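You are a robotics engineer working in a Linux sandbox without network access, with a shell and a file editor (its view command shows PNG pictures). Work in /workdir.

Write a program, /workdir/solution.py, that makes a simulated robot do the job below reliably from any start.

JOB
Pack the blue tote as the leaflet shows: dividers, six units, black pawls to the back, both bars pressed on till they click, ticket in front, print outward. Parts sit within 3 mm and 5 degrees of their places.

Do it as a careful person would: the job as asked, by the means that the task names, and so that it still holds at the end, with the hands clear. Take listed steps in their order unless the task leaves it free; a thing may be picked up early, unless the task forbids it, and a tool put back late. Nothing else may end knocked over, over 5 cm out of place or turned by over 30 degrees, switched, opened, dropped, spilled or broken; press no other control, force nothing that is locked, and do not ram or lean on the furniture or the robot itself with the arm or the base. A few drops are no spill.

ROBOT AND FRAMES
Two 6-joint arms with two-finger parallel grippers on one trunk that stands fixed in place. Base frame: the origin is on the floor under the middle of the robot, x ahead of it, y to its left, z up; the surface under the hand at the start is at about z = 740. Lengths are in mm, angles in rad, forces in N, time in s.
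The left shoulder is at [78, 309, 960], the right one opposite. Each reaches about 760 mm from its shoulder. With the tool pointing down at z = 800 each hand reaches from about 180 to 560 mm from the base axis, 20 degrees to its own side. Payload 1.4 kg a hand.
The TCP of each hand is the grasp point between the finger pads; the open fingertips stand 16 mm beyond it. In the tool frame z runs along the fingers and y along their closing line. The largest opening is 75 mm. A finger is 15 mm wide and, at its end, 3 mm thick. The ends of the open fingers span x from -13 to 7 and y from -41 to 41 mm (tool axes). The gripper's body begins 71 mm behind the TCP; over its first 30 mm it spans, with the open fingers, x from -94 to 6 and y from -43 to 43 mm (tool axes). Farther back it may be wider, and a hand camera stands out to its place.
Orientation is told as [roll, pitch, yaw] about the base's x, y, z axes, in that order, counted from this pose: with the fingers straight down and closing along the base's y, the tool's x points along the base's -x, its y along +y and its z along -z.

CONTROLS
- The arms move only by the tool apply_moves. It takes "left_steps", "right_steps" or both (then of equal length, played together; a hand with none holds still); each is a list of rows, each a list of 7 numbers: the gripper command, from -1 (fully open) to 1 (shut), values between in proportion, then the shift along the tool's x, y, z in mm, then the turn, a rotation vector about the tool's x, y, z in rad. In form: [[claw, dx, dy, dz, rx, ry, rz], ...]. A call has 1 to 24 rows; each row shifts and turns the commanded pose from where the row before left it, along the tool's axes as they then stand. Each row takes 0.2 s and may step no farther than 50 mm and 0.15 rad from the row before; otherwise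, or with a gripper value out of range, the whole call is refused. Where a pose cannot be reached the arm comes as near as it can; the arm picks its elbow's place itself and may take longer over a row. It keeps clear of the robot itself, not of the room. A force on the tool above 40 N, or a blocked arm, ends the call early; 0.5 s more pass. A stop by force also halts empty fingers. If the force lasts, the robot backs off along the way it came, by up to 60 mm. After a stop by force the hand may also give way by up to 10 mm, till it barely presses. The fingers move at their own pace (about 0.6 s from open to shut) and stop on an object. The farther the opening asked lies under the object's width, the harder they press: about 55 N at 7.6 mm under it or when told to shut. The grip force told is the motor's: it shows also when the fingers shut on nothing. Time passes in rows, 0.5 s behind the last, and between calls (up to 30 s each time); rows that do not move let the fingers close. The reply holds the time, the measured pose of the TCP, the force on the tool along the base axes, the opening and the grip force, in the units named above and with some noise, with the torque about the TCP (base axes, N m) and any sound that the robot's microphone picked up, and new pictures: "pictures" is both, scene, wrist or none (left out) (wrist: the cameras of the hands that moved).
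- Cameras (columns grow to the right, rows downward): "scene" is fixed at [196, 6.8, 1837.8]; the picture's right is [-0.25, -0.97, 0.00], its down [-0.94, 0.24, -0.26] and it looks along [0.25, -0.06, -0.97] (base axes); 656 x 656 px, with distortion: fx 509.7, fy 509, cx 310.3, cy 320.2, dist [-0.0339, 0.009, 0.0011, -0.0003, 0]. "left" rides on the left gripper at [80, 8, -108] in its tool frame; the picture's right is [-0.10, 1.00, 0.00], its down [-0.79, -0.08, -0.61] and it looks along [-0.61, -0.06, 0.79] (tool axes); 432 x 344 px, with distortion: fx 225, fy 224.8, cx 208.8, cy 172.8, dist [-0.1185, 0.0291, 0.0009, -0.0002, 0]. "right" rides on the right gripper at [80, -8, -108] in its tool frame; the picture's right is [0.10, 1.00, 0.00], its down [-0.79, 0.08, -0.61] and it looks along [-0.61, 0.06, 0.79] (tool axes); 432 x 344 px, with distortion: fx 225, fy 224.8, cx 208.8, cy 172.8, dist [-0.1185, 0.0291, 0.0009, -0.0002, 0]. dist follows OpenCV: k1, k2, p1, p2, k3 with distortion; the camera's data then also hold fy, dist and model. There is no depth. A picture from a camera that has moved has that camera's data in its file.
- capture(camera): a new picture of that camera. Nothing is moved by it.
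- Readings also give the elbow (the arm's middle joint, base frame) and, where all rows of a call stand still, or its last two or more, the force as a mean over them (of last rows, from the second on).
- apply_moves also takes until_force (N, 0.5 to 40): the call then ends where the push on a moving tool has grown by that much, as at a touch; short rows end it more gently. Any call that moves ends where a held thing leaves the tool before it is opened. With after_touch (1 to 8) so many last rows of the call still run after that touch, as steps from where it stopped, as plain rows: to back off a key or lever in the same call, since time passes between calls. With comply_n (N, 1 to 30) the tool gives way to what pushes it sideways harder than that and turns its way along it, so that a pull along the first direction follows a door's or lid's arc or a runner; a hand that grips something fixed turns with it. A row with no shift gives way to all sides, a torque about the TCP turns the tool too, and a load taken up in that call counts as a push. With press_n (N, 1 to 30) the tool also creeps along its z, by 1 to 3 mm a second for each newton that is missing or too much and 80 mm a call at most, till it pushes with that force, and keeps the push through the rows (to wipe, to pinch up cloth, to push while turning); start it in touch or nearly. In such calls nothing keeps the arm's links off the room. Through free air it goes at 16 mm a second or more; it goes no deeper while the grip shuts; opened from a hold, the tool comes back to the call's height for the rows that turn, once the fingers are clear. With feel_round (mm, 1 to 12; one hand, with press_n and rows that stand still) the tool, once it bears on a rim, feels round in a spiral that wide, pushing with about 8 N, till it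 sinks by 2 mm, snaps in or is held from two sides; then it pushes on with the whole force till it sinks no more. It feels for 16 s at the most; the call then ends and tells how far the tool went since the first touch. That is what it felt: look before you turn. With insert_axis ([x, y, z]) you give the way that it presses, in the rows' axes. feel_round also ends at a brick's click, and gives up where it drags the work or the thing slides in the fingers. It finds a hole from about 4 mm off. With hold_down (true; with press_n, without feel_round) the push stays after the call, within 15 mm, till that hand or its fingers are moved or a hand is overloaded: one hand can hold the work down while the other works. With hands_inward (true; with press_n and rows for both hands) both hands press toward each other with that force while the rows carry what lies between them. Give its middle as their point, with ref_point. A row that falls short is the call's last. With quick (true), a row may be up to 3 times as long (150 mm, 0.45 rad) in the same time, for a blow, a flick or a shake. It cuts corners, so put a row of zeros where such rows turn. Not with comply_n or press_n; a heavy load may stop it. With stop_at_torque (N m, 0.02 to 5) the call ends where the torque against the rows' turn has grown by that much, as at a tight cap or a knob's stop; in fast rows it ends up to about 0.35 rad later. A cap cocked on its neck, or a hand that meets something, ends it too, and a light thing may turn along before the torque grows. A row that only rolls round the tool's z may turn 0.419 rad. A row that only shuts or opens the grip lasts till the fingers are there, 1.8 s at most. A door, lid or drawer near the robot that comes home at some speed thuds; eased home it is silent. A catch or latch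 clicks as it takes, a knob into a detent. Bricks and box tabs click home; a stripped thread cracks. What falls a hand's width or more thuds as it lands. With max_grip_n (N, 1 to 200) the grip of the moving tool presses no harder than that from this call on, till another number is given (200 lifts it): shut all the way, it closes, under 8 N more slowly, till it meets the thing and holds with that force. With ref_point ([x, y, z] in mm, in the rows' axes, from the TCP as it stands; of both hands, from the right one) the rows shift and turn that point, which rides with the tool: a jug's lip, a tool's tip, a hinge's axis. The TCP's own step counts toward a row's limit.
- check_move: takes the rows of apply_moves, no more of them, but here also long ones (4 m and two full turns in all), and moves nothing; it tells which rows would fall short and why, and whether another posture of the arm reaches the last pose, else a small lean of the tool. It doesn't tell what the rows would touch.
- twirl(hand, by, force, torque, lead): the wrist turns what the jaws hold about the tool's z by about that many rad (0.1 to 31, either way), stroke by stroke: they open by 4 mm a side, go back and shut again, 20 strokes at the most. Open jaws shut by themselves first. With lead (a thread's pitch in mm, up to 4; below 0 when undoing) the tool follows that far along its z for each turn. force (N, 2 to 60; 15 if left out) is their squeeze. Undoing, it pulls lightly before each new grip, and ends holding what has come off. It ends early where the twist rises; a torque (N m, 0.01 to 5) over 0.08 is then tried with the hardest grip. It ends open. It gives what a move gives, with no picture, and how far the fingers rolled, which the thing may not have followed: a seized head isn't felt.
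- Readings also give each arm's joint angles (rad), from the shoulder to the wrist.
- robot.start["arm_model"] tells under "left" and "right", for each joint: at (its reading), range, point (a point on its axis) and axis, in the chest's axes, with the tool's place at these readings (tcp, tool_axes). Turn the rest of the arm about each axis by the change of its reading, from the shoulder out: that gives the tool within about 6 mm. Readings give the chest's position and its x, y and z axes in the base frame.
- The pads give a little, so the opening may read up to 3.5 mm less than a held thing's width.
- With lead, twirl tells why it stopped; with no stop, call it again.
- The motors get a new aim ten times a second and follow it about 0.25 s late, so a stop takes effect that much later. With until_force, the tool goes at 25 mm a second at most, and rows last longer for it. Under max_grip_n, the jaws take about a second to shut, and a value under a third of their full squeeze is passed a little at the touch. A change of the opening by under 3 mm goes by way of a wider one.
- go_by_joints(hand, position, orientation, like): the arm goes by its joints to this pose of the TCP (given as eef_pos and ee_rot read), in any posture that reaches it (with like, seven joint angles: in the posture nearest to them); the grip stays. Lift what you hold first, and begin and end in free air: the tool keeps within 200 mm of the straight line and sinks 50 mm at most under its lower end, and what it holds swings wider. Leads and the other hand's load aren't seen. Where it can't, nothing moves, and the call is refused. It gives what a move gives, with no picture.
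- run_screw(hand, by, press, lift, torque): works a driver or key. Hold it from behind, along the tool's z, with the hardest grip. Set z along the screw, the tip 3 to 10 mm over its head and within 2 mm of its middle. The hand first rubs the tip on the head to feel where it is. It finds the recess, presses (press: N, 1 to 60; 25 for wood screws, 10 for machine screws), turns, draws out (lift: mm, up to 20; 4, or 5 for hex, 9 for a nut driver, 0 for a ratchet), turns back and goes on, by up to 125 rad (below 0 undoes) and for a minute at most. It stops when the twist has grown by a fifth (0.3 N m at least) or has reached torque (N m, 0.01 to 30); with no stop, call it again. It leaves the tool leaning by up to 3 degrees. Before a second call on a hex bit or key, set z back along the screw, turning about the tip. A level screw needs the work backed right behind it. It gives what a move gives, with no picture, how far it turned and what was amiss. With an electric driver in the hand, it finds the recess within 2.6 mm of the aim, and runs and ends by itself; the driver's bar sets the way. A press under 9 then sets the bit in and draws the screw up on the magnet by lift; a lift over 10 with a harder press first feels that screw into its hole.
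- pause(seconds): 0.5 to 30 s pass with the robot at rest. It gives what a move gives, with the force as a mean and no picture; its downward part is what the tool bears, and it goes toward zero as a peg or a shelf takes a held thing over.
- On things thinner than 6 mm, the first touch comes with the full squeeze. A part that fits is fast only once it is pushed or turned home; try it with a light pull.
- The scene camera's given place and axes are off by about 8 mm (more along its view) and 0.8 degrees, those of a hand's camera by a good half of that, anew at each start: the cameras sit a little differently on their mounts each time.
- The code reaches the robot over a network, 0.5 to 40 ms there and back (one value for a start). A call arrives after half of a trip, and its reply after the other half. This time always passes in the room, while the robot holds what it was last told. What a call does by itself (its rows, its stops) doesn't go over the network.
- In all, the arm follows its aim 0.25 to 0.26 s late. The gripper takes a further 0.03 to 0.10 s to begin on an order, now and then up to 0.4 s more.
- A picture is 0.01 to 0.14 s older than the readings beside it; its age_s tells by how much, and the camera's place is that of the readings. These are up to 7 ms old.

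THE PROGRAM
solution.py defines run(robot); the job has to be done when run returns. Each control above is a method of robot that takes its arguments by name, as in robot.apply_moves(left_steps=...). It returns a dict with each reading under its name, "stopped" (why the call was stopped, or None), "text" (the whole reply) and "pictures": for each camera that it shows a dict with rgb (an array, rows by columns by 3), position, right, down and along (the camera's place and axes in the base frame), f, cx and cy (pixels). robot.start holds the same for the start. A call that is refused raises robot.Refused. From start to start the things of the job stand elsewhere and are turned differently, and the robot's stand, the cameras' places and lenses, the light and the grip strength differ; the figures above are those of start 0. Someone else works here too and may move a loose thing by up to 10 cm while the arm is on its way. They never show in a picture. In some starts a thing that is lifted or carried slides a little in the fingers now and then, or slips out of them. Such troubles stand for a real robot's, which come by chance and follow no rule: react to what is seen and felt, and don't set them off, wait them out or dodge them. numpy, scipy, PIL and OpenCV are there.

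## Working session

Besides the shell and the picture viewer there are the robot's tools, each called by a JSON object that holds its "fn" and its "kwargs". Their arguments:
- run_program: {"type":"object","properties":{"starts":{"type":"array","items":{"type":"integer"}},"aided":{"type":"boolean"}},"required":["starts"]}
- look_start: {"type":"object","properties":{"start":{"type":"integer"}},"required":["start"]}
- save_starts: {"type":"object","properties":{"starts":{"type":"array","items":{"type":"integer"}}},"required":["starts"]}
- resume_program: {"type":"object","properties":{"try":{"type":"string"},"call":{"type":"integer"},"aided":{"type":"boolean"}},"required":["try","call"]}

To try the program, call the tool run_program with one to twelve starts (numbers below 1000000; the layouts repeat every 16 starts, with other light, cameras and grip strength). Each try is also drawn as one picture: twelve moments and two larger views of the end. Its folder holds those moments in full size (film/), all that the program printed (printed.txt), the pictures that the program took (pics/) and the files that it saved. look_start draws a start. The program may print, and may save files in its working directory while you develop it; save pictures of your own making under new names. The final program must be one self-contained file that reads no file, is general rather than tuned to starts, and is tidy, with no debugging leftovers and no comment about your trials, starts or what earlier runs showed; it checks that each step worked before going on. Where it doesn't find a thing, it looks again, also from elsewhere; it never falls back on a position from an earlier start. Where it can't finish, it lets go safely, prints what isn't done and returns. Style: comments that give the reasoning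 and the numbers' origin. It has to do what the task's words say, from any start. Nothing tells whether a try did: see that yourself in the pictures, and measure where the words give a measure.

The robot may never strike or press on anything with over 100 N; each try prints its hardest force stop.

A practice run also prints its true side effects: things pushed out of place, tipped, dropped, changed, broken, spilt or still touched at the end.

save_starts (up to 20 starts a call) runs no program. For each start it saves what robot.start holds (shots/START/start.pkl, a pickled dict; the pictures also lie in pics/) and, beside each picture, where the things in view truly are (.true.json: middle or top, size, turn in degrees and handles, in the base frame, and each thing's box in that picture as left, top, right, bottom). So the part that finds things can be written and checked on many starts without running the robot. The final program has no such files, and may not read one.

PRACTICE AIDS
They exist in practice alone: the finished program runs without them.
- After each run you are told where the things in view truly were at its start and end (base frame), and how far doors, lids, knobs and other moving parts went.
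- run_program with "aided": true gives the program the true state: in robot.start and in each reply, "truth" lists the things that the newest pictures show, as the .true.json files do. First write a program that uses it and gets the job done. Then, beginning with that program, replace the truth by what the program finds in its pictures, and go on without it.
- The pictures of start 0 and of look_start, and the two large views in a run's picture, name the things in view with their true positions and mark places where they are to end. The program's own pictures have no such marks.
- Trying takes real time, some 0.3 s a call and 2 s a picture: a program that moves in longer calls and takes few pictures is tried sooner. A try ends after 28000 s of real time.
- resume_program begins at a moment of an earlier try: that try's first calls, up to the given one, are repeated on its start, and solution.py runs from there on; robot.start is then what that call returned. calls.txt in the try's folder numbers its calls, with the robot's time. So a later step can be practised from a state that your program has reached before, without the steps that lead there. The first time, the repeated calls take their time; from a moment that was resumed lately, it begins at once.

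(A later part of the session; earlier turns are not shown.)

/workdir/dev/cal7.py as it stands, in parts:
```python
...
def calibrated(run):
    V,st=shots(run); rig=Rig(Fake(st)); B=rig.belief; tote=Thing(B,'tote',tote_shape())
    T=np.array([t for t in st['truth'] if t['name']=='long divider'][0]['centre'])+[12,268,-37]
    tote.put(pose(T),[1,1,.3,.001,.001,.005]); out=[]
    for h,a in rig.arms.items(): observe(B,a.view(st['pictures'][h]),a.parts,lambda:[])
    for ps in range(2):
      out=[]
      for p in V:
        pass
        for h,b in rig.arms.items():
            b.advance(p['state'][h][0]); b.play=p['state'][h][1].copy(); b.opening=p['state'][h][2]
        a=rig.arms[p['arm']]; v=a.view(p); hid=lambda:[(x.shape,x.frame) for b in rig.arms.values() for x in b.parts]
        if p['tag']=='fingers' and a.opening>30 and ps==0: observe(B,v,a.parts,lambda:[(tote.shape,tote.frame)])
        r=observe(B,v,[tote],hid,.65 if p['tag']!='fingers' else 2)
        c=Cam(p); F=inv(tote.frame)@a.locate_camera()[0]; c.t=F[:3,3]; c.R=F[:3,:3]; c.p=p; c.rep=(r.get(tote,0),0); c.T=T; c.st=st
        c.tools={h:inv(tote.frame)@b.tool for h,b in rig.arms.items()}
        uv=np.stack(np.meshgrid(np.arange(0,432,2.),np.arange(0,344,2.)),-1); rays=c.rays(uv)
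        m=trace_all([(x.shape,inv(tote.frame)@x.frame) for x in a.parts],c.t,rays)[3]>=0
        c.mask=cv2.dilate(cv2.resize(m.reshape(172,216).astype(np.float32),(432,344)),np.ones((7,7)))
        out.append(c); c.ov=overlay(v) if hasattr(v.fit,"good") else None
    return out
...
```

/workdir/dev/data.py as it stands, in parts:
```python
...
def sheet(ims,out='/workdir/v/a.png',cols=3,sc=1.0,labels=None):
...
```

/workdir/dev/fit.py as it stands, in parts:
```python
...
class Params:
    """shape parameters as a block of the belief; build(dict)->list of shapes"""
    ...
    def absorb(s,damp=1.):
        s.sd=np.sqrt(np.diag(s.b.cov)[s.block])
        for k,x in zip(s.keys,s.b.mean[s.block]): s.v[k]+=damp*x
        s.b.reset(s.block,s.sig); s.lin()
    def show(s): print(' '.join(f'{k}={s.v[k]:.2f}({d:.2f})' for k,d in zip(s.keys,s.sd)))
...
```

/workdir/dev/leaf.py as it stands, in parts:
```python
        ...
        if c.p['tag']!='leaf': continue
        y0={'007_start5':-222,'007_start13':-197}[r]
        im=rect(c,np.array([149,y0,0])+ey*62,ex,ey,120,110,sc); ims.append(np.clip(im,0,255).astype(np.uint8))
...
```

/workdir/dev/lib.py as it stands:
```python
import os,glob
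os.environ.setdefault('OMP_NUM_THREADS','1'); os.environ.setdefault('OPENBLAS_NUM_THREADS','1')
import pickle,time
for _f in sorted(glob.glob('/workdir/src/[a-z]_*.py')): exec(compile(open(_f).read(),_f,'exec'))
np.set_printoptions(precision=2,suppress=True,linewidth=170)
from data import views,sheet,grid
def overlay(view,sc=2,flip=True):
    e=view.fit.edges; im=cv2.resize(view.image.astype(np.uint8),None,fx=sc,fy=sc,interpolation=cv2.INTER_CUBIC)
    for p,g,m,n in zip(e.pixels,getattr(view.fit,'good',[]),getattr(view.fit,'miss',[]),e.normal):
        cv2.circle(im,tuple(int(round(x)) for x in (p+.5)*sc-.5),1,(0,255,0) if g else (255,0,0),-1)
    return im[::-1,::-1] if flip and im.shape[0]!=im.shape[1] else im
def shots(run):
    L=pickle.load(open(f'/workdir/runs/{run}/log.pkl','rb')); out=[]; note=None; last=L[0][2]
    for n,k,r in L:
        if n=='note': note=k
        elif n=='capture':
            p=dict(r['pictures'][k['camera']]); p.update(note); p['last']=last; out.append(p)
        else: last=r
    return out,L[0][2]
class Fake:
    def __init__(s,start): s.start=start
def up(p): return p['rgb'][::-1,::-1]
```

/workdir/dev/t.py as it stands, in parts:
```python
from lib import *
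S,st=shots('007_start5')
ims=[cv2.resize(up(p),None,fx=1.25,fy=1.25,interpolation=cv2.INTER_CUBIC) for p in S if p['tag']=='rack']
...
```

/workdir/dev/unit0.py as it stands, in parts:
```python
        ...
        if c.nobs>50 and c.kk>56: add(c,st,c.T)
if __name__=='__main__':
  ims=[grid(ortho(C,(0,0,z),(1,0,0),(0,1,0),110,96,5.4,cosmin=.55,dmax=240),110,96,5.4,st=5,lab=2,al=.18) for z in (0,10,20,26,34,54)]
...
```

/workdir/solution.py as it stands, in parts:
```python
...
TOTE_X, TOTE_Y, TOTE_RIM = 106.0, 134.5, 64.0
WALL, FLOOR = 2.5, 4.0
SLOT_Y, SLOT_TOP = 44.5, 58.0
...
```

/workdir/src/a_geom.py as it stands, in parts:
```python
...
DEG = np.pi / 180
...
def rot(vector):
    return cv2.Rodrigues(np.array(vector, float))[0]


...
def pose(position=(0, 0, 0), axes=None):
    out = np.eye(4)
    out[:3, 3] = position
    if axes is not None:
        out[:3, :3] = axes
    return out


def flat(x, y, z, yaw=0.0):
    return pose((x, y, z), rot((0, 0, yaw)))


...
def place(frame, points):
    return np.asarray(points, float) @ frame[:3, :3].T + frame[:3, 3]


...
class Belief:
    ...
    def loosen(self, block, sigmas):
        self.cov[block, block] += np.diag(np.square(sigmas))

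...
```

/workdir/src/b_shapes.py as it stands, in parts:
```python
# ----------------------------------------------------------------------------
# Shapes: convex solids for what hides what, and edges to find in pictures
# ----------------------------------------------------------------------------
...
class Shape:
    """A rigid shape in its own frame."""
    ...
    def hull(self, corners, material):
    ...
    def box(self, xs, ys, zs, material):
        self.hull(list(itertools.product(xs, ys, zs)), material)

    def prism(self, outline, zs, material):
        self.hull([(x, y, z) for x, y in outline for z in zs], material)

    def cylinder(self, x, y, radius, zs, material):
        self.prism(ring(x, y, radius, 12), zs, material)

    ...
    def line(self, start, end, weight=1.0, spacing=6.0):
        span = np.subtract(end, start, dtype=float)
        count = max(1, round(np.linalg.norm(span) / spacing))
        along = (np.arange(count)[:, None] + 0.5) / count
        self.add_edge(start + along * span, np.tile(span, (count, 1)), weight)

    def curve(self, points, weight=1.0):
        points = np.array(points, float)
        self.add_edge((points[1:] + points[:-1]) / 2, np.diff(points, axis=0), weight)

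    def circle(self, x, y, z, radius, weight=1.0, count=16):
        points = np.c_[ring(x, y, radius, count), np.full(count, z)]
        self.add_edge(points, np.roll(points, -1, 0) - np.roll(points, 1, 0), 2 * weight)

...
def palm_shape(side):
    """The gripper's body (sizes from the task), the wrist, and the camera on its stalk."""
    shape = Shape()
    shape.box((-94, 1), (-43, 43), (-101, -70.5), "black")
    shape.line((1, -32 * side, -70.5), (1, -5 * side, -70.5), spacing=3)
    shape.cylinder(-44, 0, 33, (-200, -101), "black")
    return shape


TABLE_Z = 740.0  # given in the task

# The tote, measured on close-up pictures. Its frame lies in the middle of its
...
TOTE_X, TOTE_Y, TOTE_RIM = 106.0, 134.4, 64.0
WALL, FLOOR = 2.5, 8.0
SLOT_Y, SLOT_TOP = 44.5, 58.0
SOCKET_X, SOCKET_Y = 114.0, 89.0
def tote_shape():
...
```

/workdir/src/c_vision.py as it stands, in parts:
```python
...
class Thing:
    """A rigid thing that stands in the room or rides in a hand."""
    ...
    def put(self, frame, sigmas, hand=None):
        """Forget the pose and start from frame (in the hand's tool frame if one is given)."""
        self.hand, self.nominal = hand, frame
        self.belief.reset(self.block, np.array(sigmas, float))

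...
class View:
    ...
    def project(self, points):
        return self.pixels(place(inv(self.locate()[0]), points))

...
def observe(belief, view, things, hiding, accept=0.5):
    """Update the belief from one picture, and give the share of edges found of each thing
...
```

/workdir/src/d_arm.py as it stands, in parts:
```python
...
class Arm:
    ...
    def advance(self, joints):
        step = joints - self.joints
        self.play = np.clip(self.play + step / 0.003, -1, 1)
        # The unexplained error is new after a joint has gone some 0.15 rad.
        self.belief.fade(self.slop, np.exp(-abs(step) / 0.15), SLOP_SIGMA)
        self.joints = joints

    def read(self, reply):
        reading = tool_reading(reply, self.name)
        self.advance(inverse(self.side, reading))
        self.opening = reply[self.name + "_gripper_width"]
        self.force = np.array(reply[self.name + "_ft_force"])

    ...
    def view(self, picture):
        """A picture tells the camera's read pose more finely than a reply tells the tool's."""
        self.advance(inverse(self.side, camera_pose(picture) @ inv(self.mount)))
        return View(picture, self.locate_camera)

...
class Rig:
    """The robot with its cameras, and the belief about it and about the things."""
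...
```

View /workdir/v/a.png

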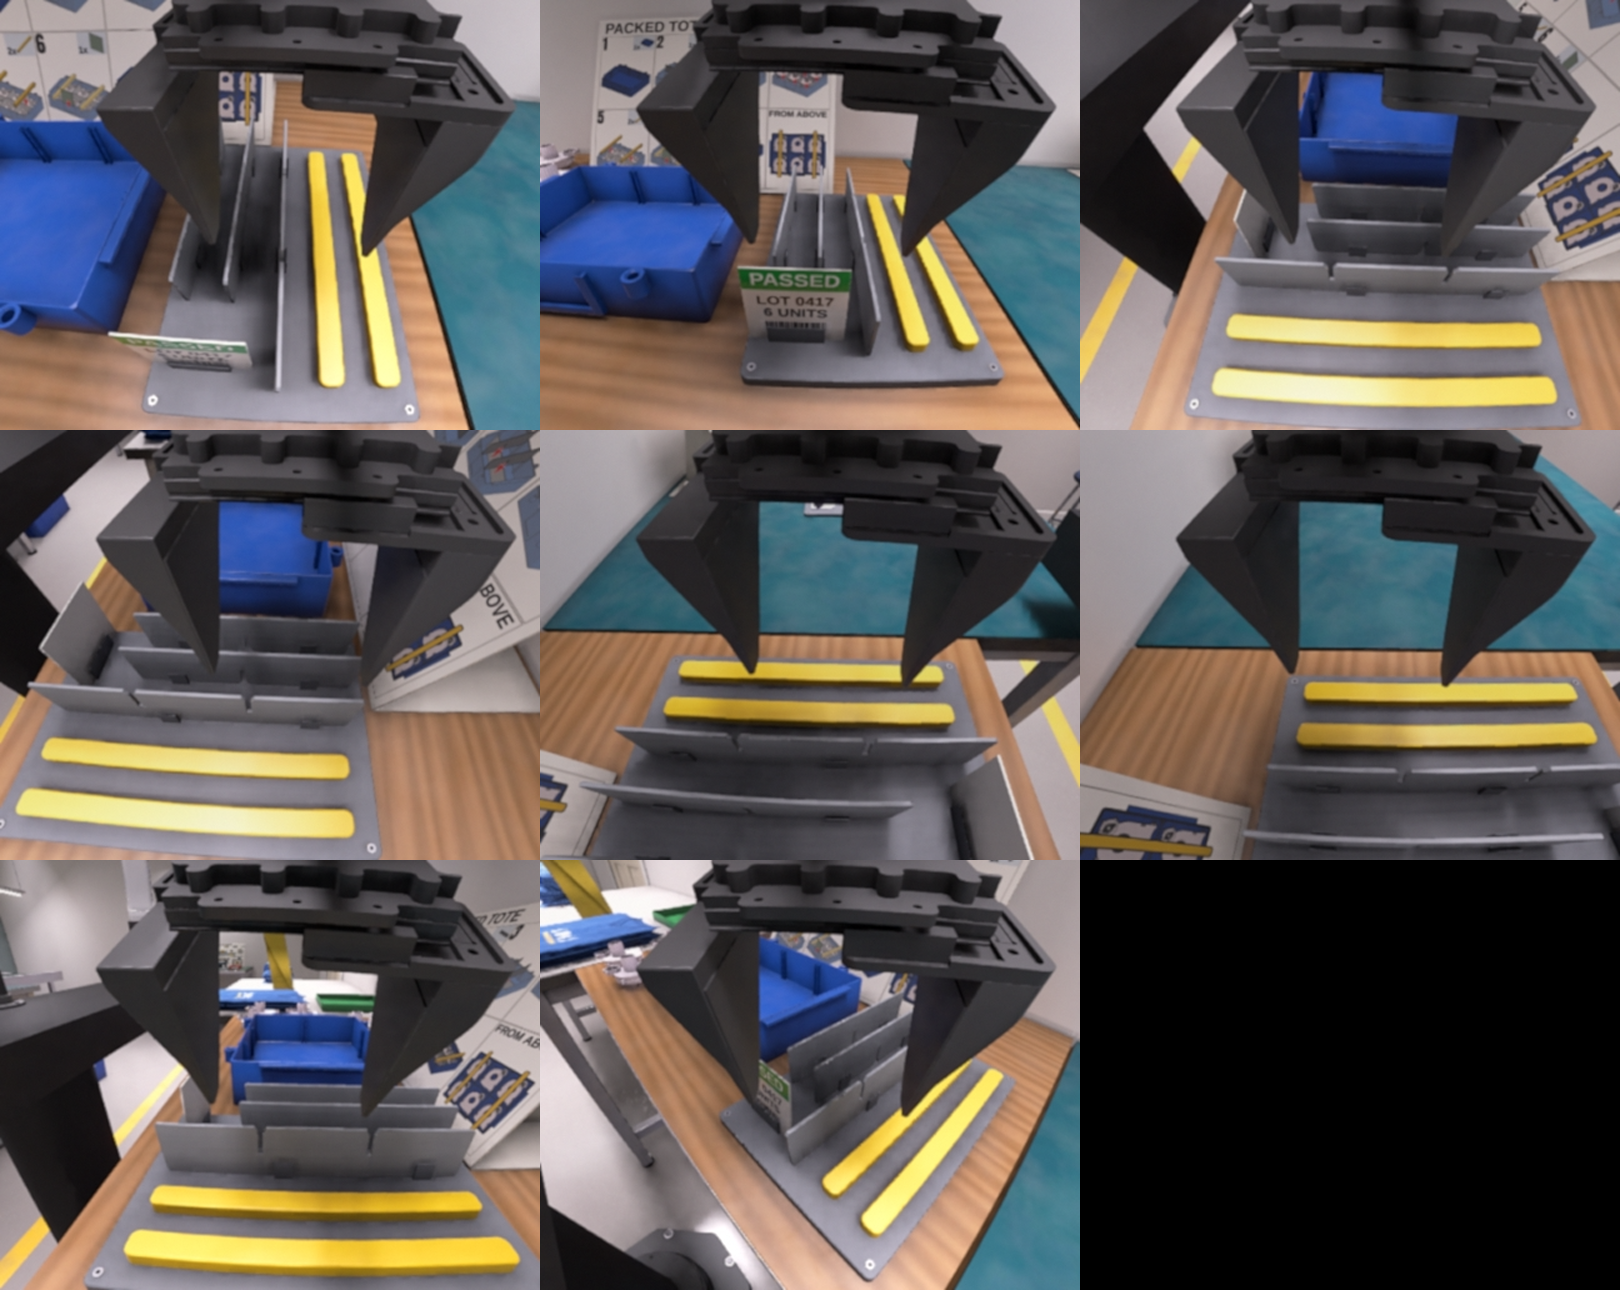

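```bash
cd /workdir; python - <<'E'
s=open('src/b_shapes.py').read()
s=s.replace('''    shape.cylinder(-44, 0, 33, (-200, -101), "black")
    return shape
''','''    shape.cylinder(-44, 0, 33, (-200, -101), "black")
    shape.box((-20, 80), (8 * side - 9, 8 * side + 9), (-132, -116), "black")
    shape.hull(place(pose((80, 8 * side, -108), rot((0, -0.657, 0))),
                     list(itertools.product((-14, 14), (-14, 14), (-26, -1)))), "black")
    return shape
''')
s=s.replace("WALL, FLOOR = 2.5, 8.0","WALL, FLOOR = 2.5, 4.0")
s+='''

# A unit's frame lies under its tube, x toward the side of the pawl.
UNIT_TOP, UNIT_BODY, TUBE_RADIUS = 54.0, 28.5, 12.6
PAWL = (28.3, -18.8)


def unit_shape():
    shape, radius = Shape(), 32.3
    angles = np.linspace(-np.pi / 2, np.pi / 2, 13)
    arc = radius * np.c_[np.cos(angles), np.sin(angles)]
    front = np.array([(-38.2, radius), (-43.7, 18), (-45.2, 0), (-44.7, -20), (-49.3, -radius)])
    shape.prism(np.r_[arc, front[:4], [(-44.7, -radius)]], (13.5, UNIT_BODY), "white")
    shape.prism([front[3], front[4], (-40, -radius)], (13.5, UNIT_BODY), "white")
    front = np.c_[[np.interp(np.arange(13) / 3, range(5), column) for column in front.T]].T
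    for z, weight in ((UNIT_BODY, 1.0), (13.5, 0.5)):
        for outline in (arc[:7], arc[6:], front):
            shape.curve(np.c_[outline, np.full(len(outline), z)], weight)
        for s in (1, -1):
            shape.line((-34, s * radius, z), (-2, s * radius, z), weight, 4)
    for (x, y), top, outer, inner in (((0, 0), UNIT_TOP + 0.5, TUBE_RADIUS, 10.65), (PAWL, 35.9, 13.5, 11.7)):
        shape.cylinder(x, y, outer, (UNIT_BODY, top), "white")
        shape.cylinder(x, y, inner, (top - 1, top + 0.05), "grey")  # the dark hollow
        shape.circle(x, y, top, outer, 0.5)
        shape.circle(x, y, top, inner)
    return shape


# The frames of dividers and ticket lie in the middle of their lower edges, x along them.
LONG, SHORT, DIVIDER_HEIGHT, DIVIDER_THICKNESS = 262.0, 205.0, 50.0, 3.0
TICKET_SIZE, TICKET_THICKNESS = 74.0, 2.0


def divider_shape(length):
    """The long divider has two notches from above, a short one has one from below."""
    shape, end, half, top = Shape(), length / 2, DIVIDER_THICKNESS / 2, DIVIDER_HEIGHT
    notches = [-SLOT_Y, SLOT_Y] if length == LONG else [0.0]
    mouth = top if length == LONG else 0.0
    ends = np.reshape([-end, *(x + d for x in notches for d in (-2, 2)), end], (-1, 2))
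    shape.box((-end, end), (-half, half), (top / 2, top - mouth), "grey")
    for xs in ends:
        shape.box(xs, (-half, half), (top / 2, mouth), "grey")
    for y in (half, -half):
        for low, high in ends:
            shape.line((low + 5, y, top), (high - 5, y, top))
            shape.line((low + 5, y, 0), (high - 5, y, 0), 0.3, 9)
        for s in (1, -1):
            shape.line((s * end, y, 8), (s * end, y, top - 2), 1.0, 4)
            for x in notches:
                shape.line((x + 2 * s, y, top / 2), (x + 2 * s, y, abs(mouth - 7)), 0.4, 4)
    return shape


def ticket_shape():
    """The print, with its green band on top, is on the side of +y."""
    shape, end, half, band = Shape(), TICKET_SIZE / 2, TICKET_THICKNESS / 2, 56.0
    shape.box((-end, end), (-half, half), (0, TICKET_SIZE), "white")
    shape.box((-end, end), (half, half + 0.05), (band, TICKET_SIZE - 0.3), "green")
    shape.line((-34, half, band), (34, half, band), 1.0, 5)
    for y in (half, -half):
        shape.line((-34, y, TICKET_SIZE), (34, y, TICKET_SIZE), 1.0, 5)
        shape.line((-34, y, 0), (34, y, 0), 0.5, 5)
        for s in (1, -1):
            shape.line((s * end, y, 2), (s * end, y, band - 2), 1.0, 5)
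            shape.line((s * end, y, band + 2), (s * end, y, TICKET_SIZE - 2), 0.5, 4)
    return shape


# A bar's frame lies in the middle of its underside, x along it.
BAR_END, BAR_WIDTH, BAR_HEIGHT, PIN_LENGTH = 124.0, 18.0, 12.0, 10.0


def bar_shape():
    shape, half, corner = Shape(), BAR_WIDTH / 2, 5.0
    angles = np.linspace(0, np.pi / 2, 4)
    quarter = np.c_[BAR_END - corner + corner * np.cos(angles), half - corner + corner * np.sin(angles)]
    nose = np.r_[quarter[::-1], quarter * [1, -1]]
    shape.prism(np.r_[nose, -nose], (0, BAR_HEIGHT), "yellow")
    for s in (1, -1):
        shape.cylinder(s * SOCKET_X, 0, 4.0, (-PIN_LENGTH, 0), "yellow")
        for z, weight in ((BAR_HEIGHT, 1.0), (0.0, 0.6)):
            shape.curve(np.c_[s * nose, np.full(len(nose), z)], weight)
            for t in (1, -1):
                shape.line((t * 3, s * half, z), (t * 116, s * half, z), 0.7 * weight, 7)
    return shape


# The rack's frame lies on the table under the middle of its plate, with the tote's axes.
RACK_TOP, CLIP_TOP = 12.0, 27.0
RACK_FROM_TOTE = (-12.0, -272.5)
LONG_ROW, SHORT_ROWS, BAR_ROWS = 4.5, (80.5, 42.5), (-33.5, -73.5)
SHORT_X, TICKET_CLIP = 35.0, (-112.0, 59.5)


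def rack_shape():
    shape, x, y = Shape(), 146.0, 98.0
    shape.box((-x, x), (-y, y), (0, RACK_TOP), "plate")
    for s in (1, -1):
        for z in (RACK_TOP, 0):
            shape.line((s * x, -90, z), (s * x, 90, z), 1.0, 8)
            shape.line((-138, s * y, z), (138, s * y, z), 1.0, 10)
    for row, middle in itertools.product((LONG_ROW, *SHORT_ROWS), (-25, 96)):
        for s in (1, -1):
            shape.box((middle - 8, middle + 8), (row + s * 1.8, row + s * 4), (RACK_TOP, CLIP_TOP), "plate")
    for s in (1, -1):
        shape.box(TICKET_CLIP[0] + s * np.array([1.3, 4]), TICKET_CLIP[1] + np.array([-22.5, 22.5]),
                  (RACK_TOP, CLIP_TOP), "plate")
    return shape


def leaflet_shape():
    """The leaning board with its prop, in the tote's frame; only to keep clear of it."""
    shape = Shape()
    shape.hull([(x, y, z) for x, z in ((147, 0), (281, 268), (300, 0)) for y in (-285, 175)], "other")
    return shape
'''
open('src/b_shapes.py','w').write(s)
E
cd dev; cat > rack0.py <<'E'
from lib import *
import sys
def setup(run):
    V,st=shots(run); rig=Rig(Fake(st)); B=rig.belief; tote=Thing(B,'tote',tote_shape()); tr=st['truth']
    T=np.array([t for t in tr if t['name']=='long divider'][0]['centre'])+[12,268,-37]
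    tote.put(pose(T),[.3,.3,.3,.001,.001,.002])
    for h,a in rig.arms.items(): observe(B,a.view(st['pictures'][h]),a.parts,lambda:[])
    rack=Thing(B,'rack',rack_shape()); rack.put(flat(T[0]-12,T[1]-272.5,740),[1,1,.3,.001,.001,.003]); th=[rack]
    for t in tr:
        n=t['name']; c=t['centre']
        if 'divider' in n: x=Thing(B,n,divider_shape(t['size'][0])); x.put(flat(c[0],c[1],752,t['yaw']*DEG),[3,3,.3,.005,.002,.02])
        elif 'bar' in n: x=Thing(B,'bar',bar_shape()); x.put(flat(c[0],c[1],752,0),[3,3,.3,.002,.002,.02])
        elif 'ticket' in n: x=Thing(B,'ticket',ticket_shape()); x.put(flat(c[0],c[1],752,np.pi/2),[3,3,.3,.005,.002,.02])
        else: continue
        th.append(x)
    return V,rig,B,tote,th
if __name__=='__main__':
  ims=[]
  for run in ('007_start5','007_start13'):
    V,rig,B,tote,th=setup(run)
    for p in V:
        if p['arm']!='right': continue
        for h,b in rig.arms.items():
            b.advance(p['state'][h][0]); b.play=p['state'][h][1].copy(); b.opening=p['state'][h][2]
        a=rig.arms[p['arm']]; v=a.view(p); hid=lambda:[(x.shape,x.frame) for b in rig.arms.values() for x in b.parts]
        if p['tag']=='fingers' and a.opening>30: observe(B,v,a.parts,lambda:[(tote.shape,tote.frame)])
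        if p['tag']=='tote': observe(B,v,[tote],hid,.65)
        if p['tag']=='rack':
            t0=time.time(); r=observe(B,v,[tote]+th,hid,.2); print({k.name[:4]+str(k.block.start//6%10):round(x,2) for k,x in r.items()},round(time.time()-t0,2)); ims.append(overlay(v,2))
    for x in th: print(x.name,B.mean[x.block]*[1,1,1,57,57,57],np.sqrt(np.diag(B.cov)[x.block])[:3])
  sheet([ims[k] for k in (0,1,2,4,6,7)],cols=2)
E
python rack0.py
```

```text
{'tote1': np.float64(0.76), 'rack2': np.float64(0.96), 'long3': np.float64(0.94), 'shor4': np.float64(0.73), 'shor5': np.float64(0.55), 'tick6': np.float64(0.58), 'bar7': np.float64(0.66), 'bar8': np.float64(0.75)} 0.44
{'tote1': np.float64(0.77), 'rack2': np.float64(0.63), 'long3': np.float64(0.77), 'shor4': np.float64(0.35), 'shor5': np.float64(0.55), 'tick6': np.float64(0.73), 'bar7': np.float64(0.69), 'bar8': np.float64(0.57)} 0.42
{'tote1': np.float64(0.83), 'rack2': np.float64(1.0), 'long3': np.float64(0.56), 'shor4': np.float64(0.53), 'shor5': np.float64(0.76), 'tick6': np.float64(0.54), 'bar7': np.float64(0.78), 'bar8': np.float64(0.48)} 0.29
{'tote1': np.float64(0.78), 'rack2': np.float64(1.0), 'long3': np.float64(0.61), 'shor4': np.float64(0.38), 'shor5': np.float64(0.78), 'tick6': np.float64(0.44), 'bar7': np.float64(0.55), 'bar8': np.float64(0.47)} 0.3
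{'rack2': np.float64(1.0), 'long3': np.float64(0.83), 'shor5': np.float64(0.83), 'tick6': np.float64(0.46), 'bar7': np.float64(0.85), 'bar8': np.float64(0.38)} 0.28
{'rack2': np.float64(1.0), 'long3': np.float64(0.71), 'shor5': np.float64(0.82), 'bar7': np.float64(0.5), 'bar8': np.float64(0.55)} 0.25
{'tote1': np.float64(0.8), 'rack2': np.float64(1.0), 'long3': np.float64(0.61), 'shor4': np.float64(0.45), 'shor5': np.float64(0.7), 'tick6': np.float64(0.5), 'bar7': np.float64(0.57), 'bar8': np.float64(0.65)} 0.43
{'tote1': np.float64(0.75), 'rack2': np.float64(1.0), 'long3': np.float64(0.82), 'shor4': np.float64(0.51), 'shor5': np.float64(0.81), 'tick6': np.float64(0.94), 'bar7': np.float64(0.47), 'bar8': np.float64(0.53)} 0.35
rack [-0.18  0.46 -0.05  0.01 -0.01 -0.02] [0.5  0.44 0.22]
long divider [ 1.66 -0.32  0.07 -0.01 -0.01 -0.1 ] [0.55 0.42 0.19]
short divider [ 0.75  0.63  0.15 -0.01  0.02  0.23] [0.53 0.55 0.26]
short divider [ 0.72 -0.07  0.08  0.05  0.   -0.07] [0.53 0.44 0.22]
ticket [-0.22 -0.17 -0.04  0.04  0.01 -0.14] [0.46 0.5  0.23]
bar [-0.84  0.11  0.04 -0.    0.06  0.36] [0.56 0.41 0.22]
bar [-0.82 -1.27 -0.07 -0.01  0.01 -0.13] [0.61 0.42 0.22]
{'tote1': np.float64(0.84), 'rack2': np.float64(1.0), 'long3': np.float64(0.79), 'shor4': np.float64(0.74), 'shor5': np.float64(0.91), 'tick6': np.float64(0.67), 'bar7': np.float64(0.66), 'bar8': np.float64(1.0)} 0.29
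{'tote1': np.float64(0.77), 'rack2': np.float64(0.73), 'long3': np.float64(0.92), 'shor4': np.float64(0.68), 'shor5': np.float64(0.64), 'tick6': np.float64(0.9), 'bar7': np.float64(0.58), 'bar8': np.float64(0.9)} 0.32
{'tote1': np.float64(1.0), 'rack2': np.float64(1.0), 'long3': np.float64(0.84), 'shor4': np.float64(0.51), 'shor5': np.float64(0.83), 'tick6': np.float64(0.34), 'bar7': np.float64(0.52), 'bar8': np.float64(0.49)} 0.33
{'tote1': np.float64(1.0), 'rack2': np.float64(1.0), 'long3': np.float64(0.79), 'shor4': np.float64(0.58), 'shor5': np.float64(0.75), 'tick6': np.float64(0.38), 'bar7': np.float64(0.64), 'bar8': np.float64(0.6)} 0.33
{'rack2': np.float64(1.0), 'long3': np.float64(0.93), 'shor4': np.float64(0.95), 'shor5': np.float64(0.86), 'tick6': np.float64(0.34), 'bar7': np.float64(0.49), 'bar8': np.float64(0.76)} 0.28
{'rack2': np.float64(1.0), 'long3': np.float64(0.91), 'shor5': np.float64(0.87), 'tick6': np.float64(0.19), 'bar7': np.float64(0.5), 'bar8': np.float64(0.71)} 0.24
{'tote1': np.float64(0.79), 'rack2': np.float64(1.0), 'long3': np.float64(0.79), 'shor4': np.float64(0.42), 'shor5': np.float64(0.89), 'tick6': np.float64(0.81), 'bar7': np.float64(0.6), 'bar8': np.float64(0.71)} 0.35
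{'rack2': np.float64(1.0), 'long3': np.float64(0.86), 'shor4': np.float64(0.77), 'shor5': np.float64(0.75), 'tick6': np.float64(0.86), 'bar7': np.float64(0.87), 'bar8': np.float64(0.69)} 0.32
rack [ 0.2   0.23  0.04  0.   -0.02 -0.01] [0.51 0.45 0.24]
long divider [ 0.19 -0.11  0.01  0.04 -0.02 -0.1 ] [0.53 0.44 0.2 ]
short divider [1.15 0.46 0.16 0.08 0.01 0.04] [0.52 0.48 0.25]
short divider [ 0.42 -0.39  0.07 -0.01  0.01  0.15] [0.53 0.47 0.22]
ticket [-0.02 -0.11 -0.01 -0.06  0.02 -0.17] [0.47 0.52 0.24]
bar [-0.14  0.99 -0.17 -0.    0.03 -0.02] [0.6  0.43 0.23]
bar [-0.09 -1.56 -0.03 -0.    0.01 -0.08] [0.65 0.44 0.24]
```

View /workdir/v/a.png

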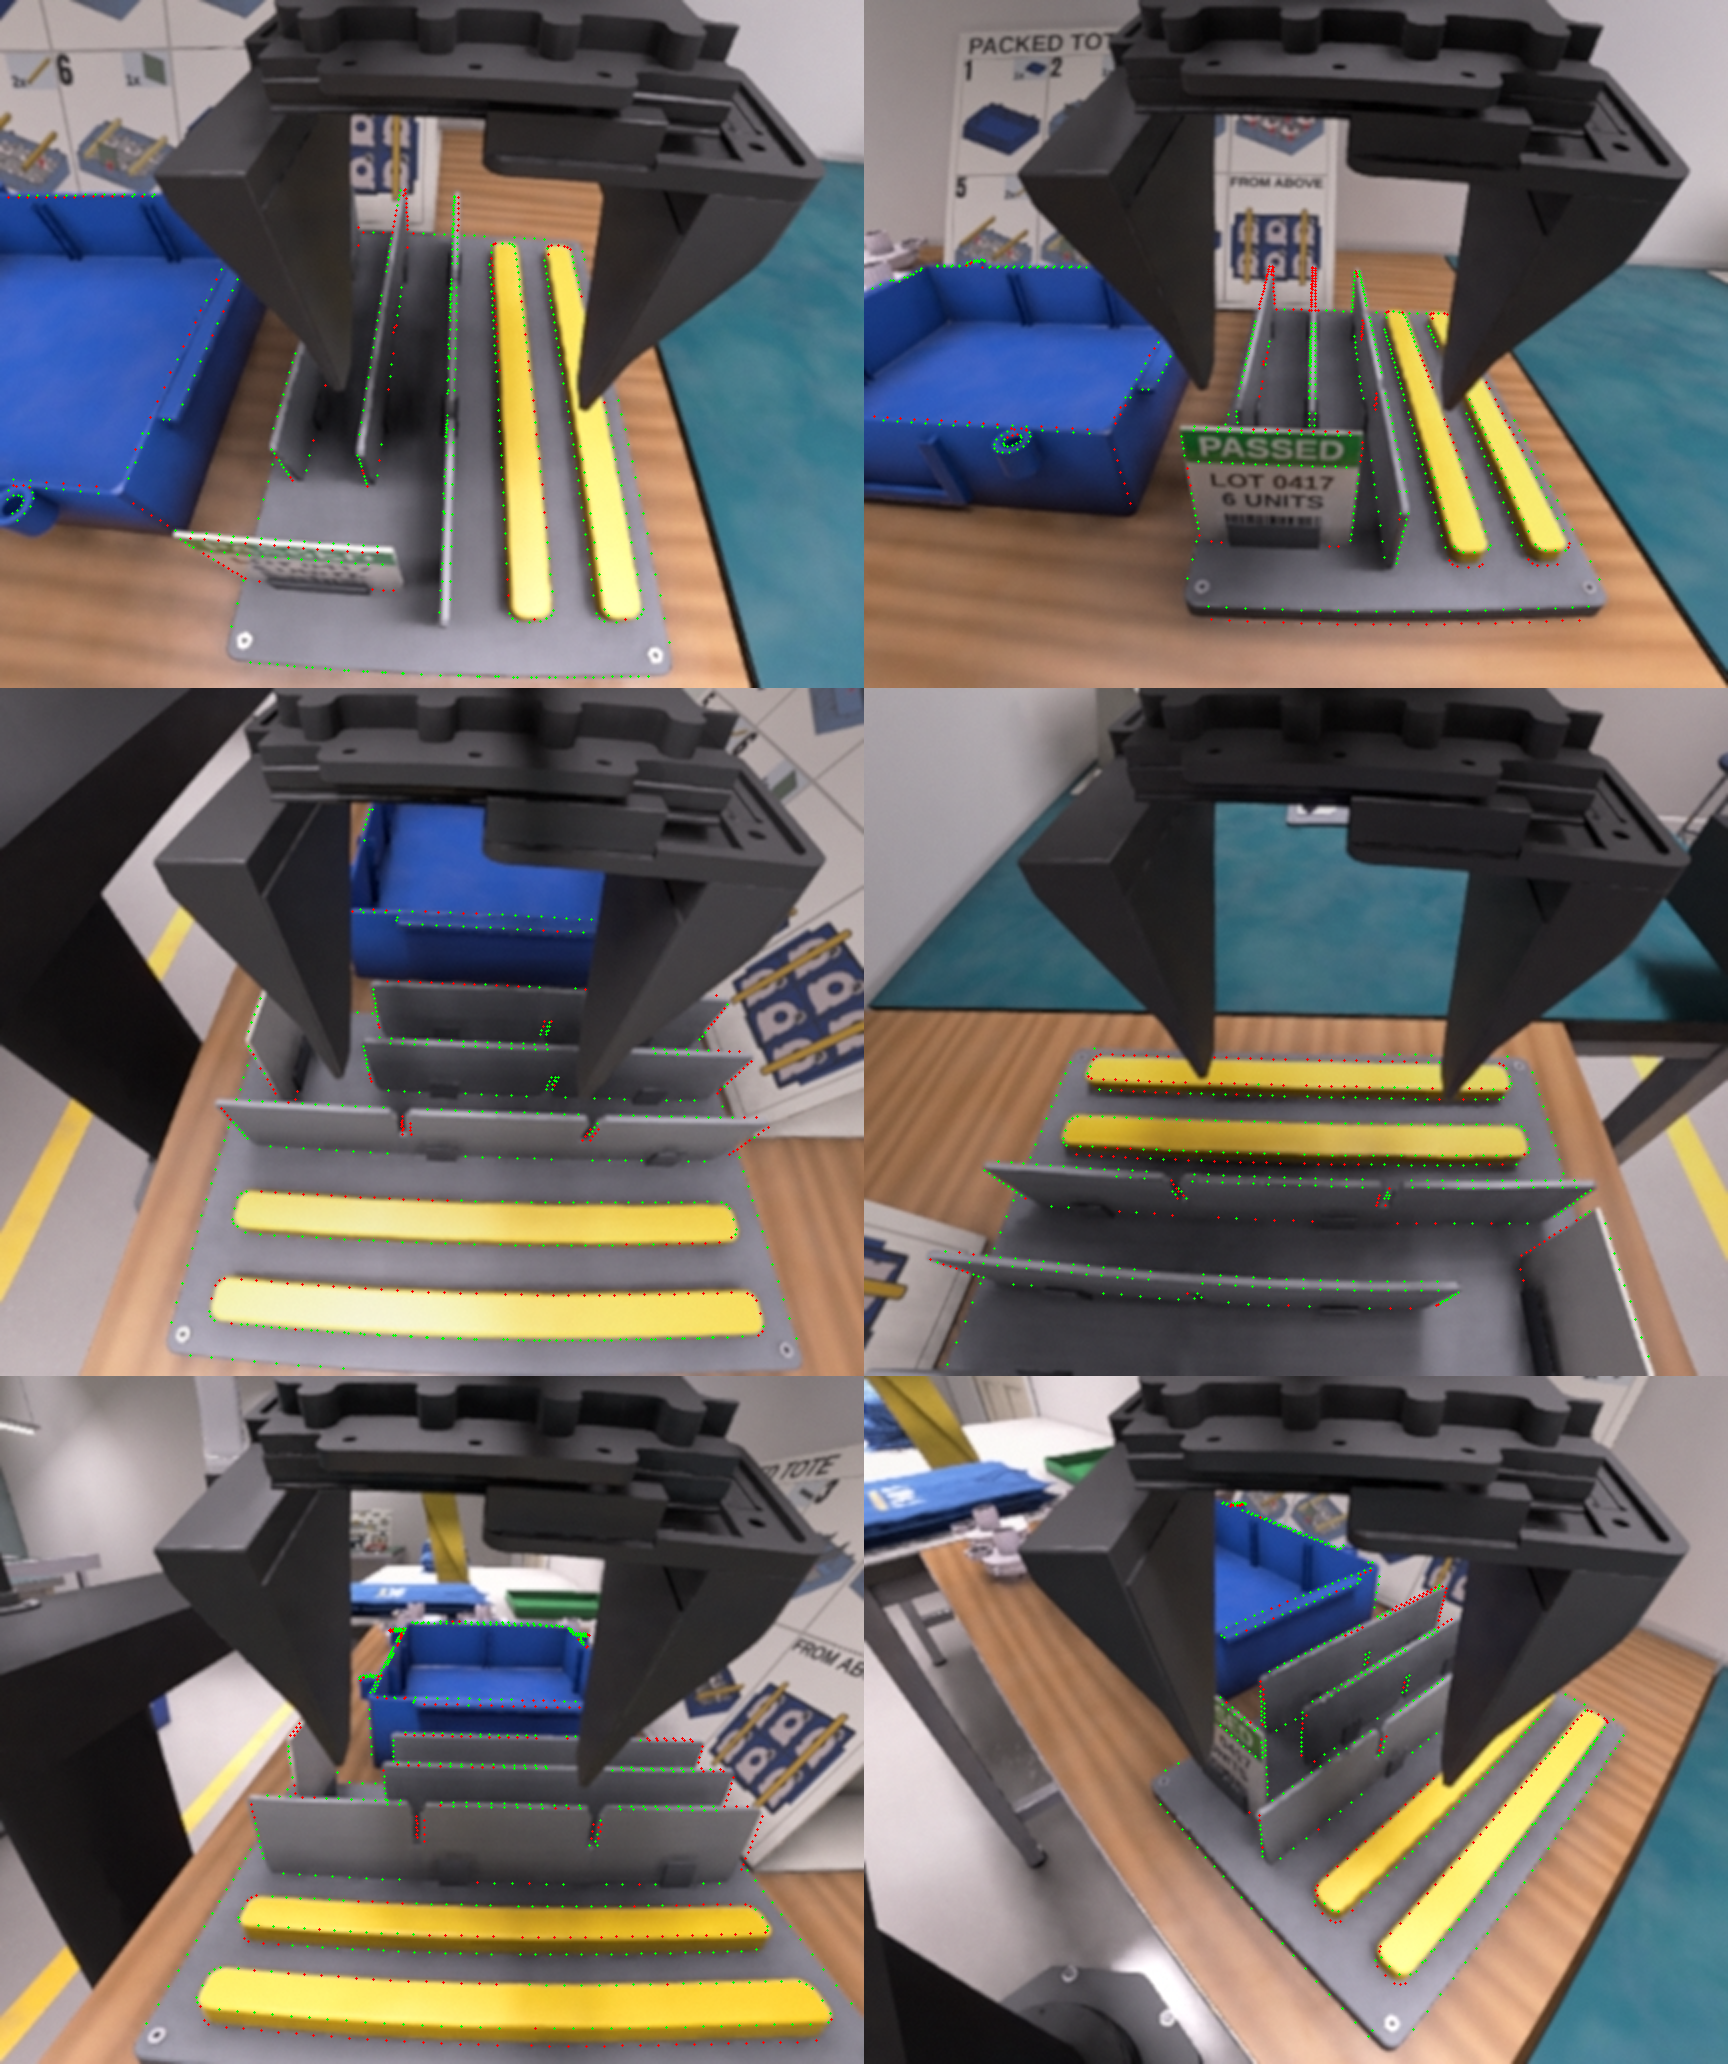

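```bash
cd /workdir/dev; cat > rack1.py <<'E'
from fit import *
from rack0 import setup
G=dict(end=124,half=9,corner=5,top=12,bot=0,rx=146,ry=98,rt=12,rb=0,te=37,tt=74,band=56,le=131,se=102.5,dt=50,dh=1.5,nw=2,lb=131,sb=102.5)
def build(g):
    g=type('o',(),g)
    shape=Shape(); angles = np.linspace(0, np.pi / 2, 4)
    quarter = np.c_[g.end - g.corner + g.corner * np.cos(angles), g.half - g.corner + g.corner * np.sin(angles)]
    nose = np.r_[quarter[::-1], quarter * [1, -1]]
    shape.prism(np.r_[nose, -nose], (g.bot, g.top), "yellow")
    for s in (1, -1):
        for z, weight in ((g.top, 1.0), (g.bot, 0.6)):
            shape.curve(np.c_[s * nose, np.full(len(nose), z)], weight)
            for t in (1, -1): shape.line((t * 3, s * g.half, z), (t * 116, s * g.half, z), 0.7 * weight, 7)
    bar=shape; shape=Shape()
    shape.box((-g.rx, g.rx), (-g.ry, g.ry), (g.rb, g.rt), "plate")
    for s in (1, -1):
        for z in (g.rt, g.rb):
            shape.line((s * g.rx, -90, z), (s * g.rx, 90, z), 1.0, 8)
            shape.line((-138, s * g.ry, z), (138, s * g.ry, z), 1.0, 10)
    for c in rack_shape().corners[1:]: shape.hull(c,'plate')
    rack=shape; shape=Shape(); end=g.te; half=1; band=g.band
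    shape.box((-end, end), (-half, half), (0, g.tt), "white")
    shape.box((-end, end), (half, half + 0.05), (band, g.tt - 0.3), "green")
    shape.line((-34, half, band), (34, half, band), 1.0, 5)
    for y in (half, -half):
        shape.line((-34, y, g.tt), (34, y, g.tt), 1.0, 5)
        for s in (1, -1):
            shape.line((s * end, y, 2), (s * end, y, 54), 1.0, 5)
            shape.line((s * end, y, 58), (s * end, y, 72), 0.5, 4)
    tick=shape; D=[]
    for length,end,eb in ((LONG,g.le,g.lb),(SHORT,g.se,g.sb)):
        shape, half, top = Shape(), g.dh, g.dt
        notches = [-SLOT_Y, SLOT_Y] if length == LONG else [0.0]
        mouth = top if length == LONG else 0.0
        ends = np.reshape([-end, *(x + d for x in notches for d in (-g.nw, g.nw)), end], (-1, 2))
        shape.box((-end, end), (-half, half), (top / 2, top - mouth), "grey")
        for xs in ends: shape.box(xs, (-half, half), (top / 2, mouth), "grey")
        for y in (half, -half):
            for low, high in ends:
                shape.line((low + 5, y, top), (high - 5, y, top))
            for s in (1, -1):
                shape.line((s * (eb+(end-eb)*.16), y, 8), (s * end, y, 48), 1.0, 4)
                for x in notches: shape.line((x + g.nw * s, y, 25), (x + g.nw * s, y, 43 if mouth else 7), 0.4, 4)
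        D.append(shape)
    return [bar,rack,tick]+D
for run in ('007_start5','007_start13'):
    V,rig,B,tote,th=setup(run); P=Params(B,build,G,{'*':1.5,'dh':.3,'rb':3,'rt':3,'bot':3}); leaf=leaflet_shape()
    for it in range(3):
      for x in th: x.shape=P.shapes[{'bar':0,'rack':1,'ticket':2,'long divider':3,'short divider':4}[x.name]]
      SH={}
      for p in V:
        if p['arm']!='right': continue
        for h,b in rig.arms.items():
            b.advance(p['state'][h][0]); b.play=p['state'][h][1].copy(); b.opening=p['state'][h][2]
        a=rig.arms[p['arm']]; v=a.view(p); hid=lambda:[(x.shape,x.frame) for b in rig.arms.values() for x in b.parts]+[(leaf,tote.frame)]
        if p['tag']=='fingers' and a.opening>30 and it==0: observe(B,v,a.parts,lambda:[(tote.shape,tote.frame)])
        if p['tag']=='tote' and it==0: observe(B,v,[tote],hid,.65)
        if p['tag']=='rack':
            for k,x in observe(B,v,[tote]+th,hid,.1).items(): SH.setdefault(k.name,[]).append(x)
      P.absorb()
      for x in th: B.loosen(x.block,[1,1,0,0,0,.005])
    P.show(); print({k:round(float(np.mean(x)),2) for k,x in SH.items()})
E
python rack1.py
```

```text
end=124.33(0.30) half=10.54(0.09) corner=8.19(0.50) top=11.55(0.47) bot=7.62(0.66) rx=145.89(0.27) ry=97.89(0.34) rt=12.46(0.57) rb=3.21(1.15) te=36.75(0.19) tt=74.34(0.47) band=55.75(0.56) le=131.69(0.60) se=102.43(0.37) dt=50.82(0.40) dh=1.54(0.05) nw=0.00(0.18) lb=129.52(0.73) sb=98.82(0.67)
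{'tote': 0.81, 'rack': 0.95, 'long divider': 0.85, 'short divider': 0.78, 'ticket': 0.63, 'bar': 0.75}
end=125.30(0.23) half=10.38(0.08) corner=7.66(0.43) top=12.27(0.46) bot=8.45(0.66) rx=146.35(0.27) ry=98.19(0.29) rt=11.83(0.58) rb=2.02(1.34) te=36.89(0.21) tt=74.02(0.49) band=55.11(0.58) le=131.13(0.44) se=102.60(0.39) dt=50.94(0.41) dh=1.36(0.06) nw=2.02(0.15) lb=128.38(0.64) sb=99.49(0.61)
{'tote': 0.81, 'rack': 0.96, 'long divider': 0.9, 'short divider': 0.83, 'ticket': 0.56, 'bar': 0.91}
```

```bash
cd /workdir/dev; cat > t.py <<'E'
from lib import *
from rack0 import setup
V,rig,B,tote,th=setup('007_start5'); ims=[]; leaf=leaflet_shape()
bars=[x for x in th if x.name=='bar']
for p in V:
        if p['arm']!='right': continue
        for h,b in rig.arms.items():
            b.advance(p['state'][h][0]); b.play=p['state'][h][1].copy(); b.opening=p['state'][h][2]
        a=rig.arms[p['arm']]; v=a.view(p); hid=lambda:[(x.shape,x.frame) for b in rig.arms.values() for x in b.parts]+[(leaf,tote.frame)]
        if p['tag']=='fingers' and a.opening>30: observe(B,v,a.parts,lambda:[(tote.shape,tote.frame)])
        if p['tag']=='tote': observe(B,v,[tote],hid,.65)
        if p['tag']=='rack':
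            observe(B,v,[tote]+[x for x in th if x.name!='bar'],hid,.1)
            sc=7; F=bars[0].frame; uv=v.project(place(F,[[-110,-15,6]]))[0]
            im=cv2.resize(np.pad(p['rgb'],((60,60),(60,60),(0,0))),None,fx=sc,fy=sc,interpolation=cv2.INTER_CUBIC)
            for bb in bars:
              for z,c in ((12,(0,0,255)),(0,(255,0,0))):
                P=np.array([(x,y,z) for x in (-124,-110,-100,-90) for y in (-9,9)])
                for q in v.project(place(bb.frame,P)): cv2.circle(im,tuple(int(x) for x in (q+60.5)*sc),2,c,-1)
            u=((uv+60)*sc).astype(int); ims.append(im[u[1]-200:u[1]+200,u[0]-200:u[0]+200][::-1,::-1])
sheet([i for i in ims if i.size],cols=4)
E
python t.py
```

```text
(no output)
```

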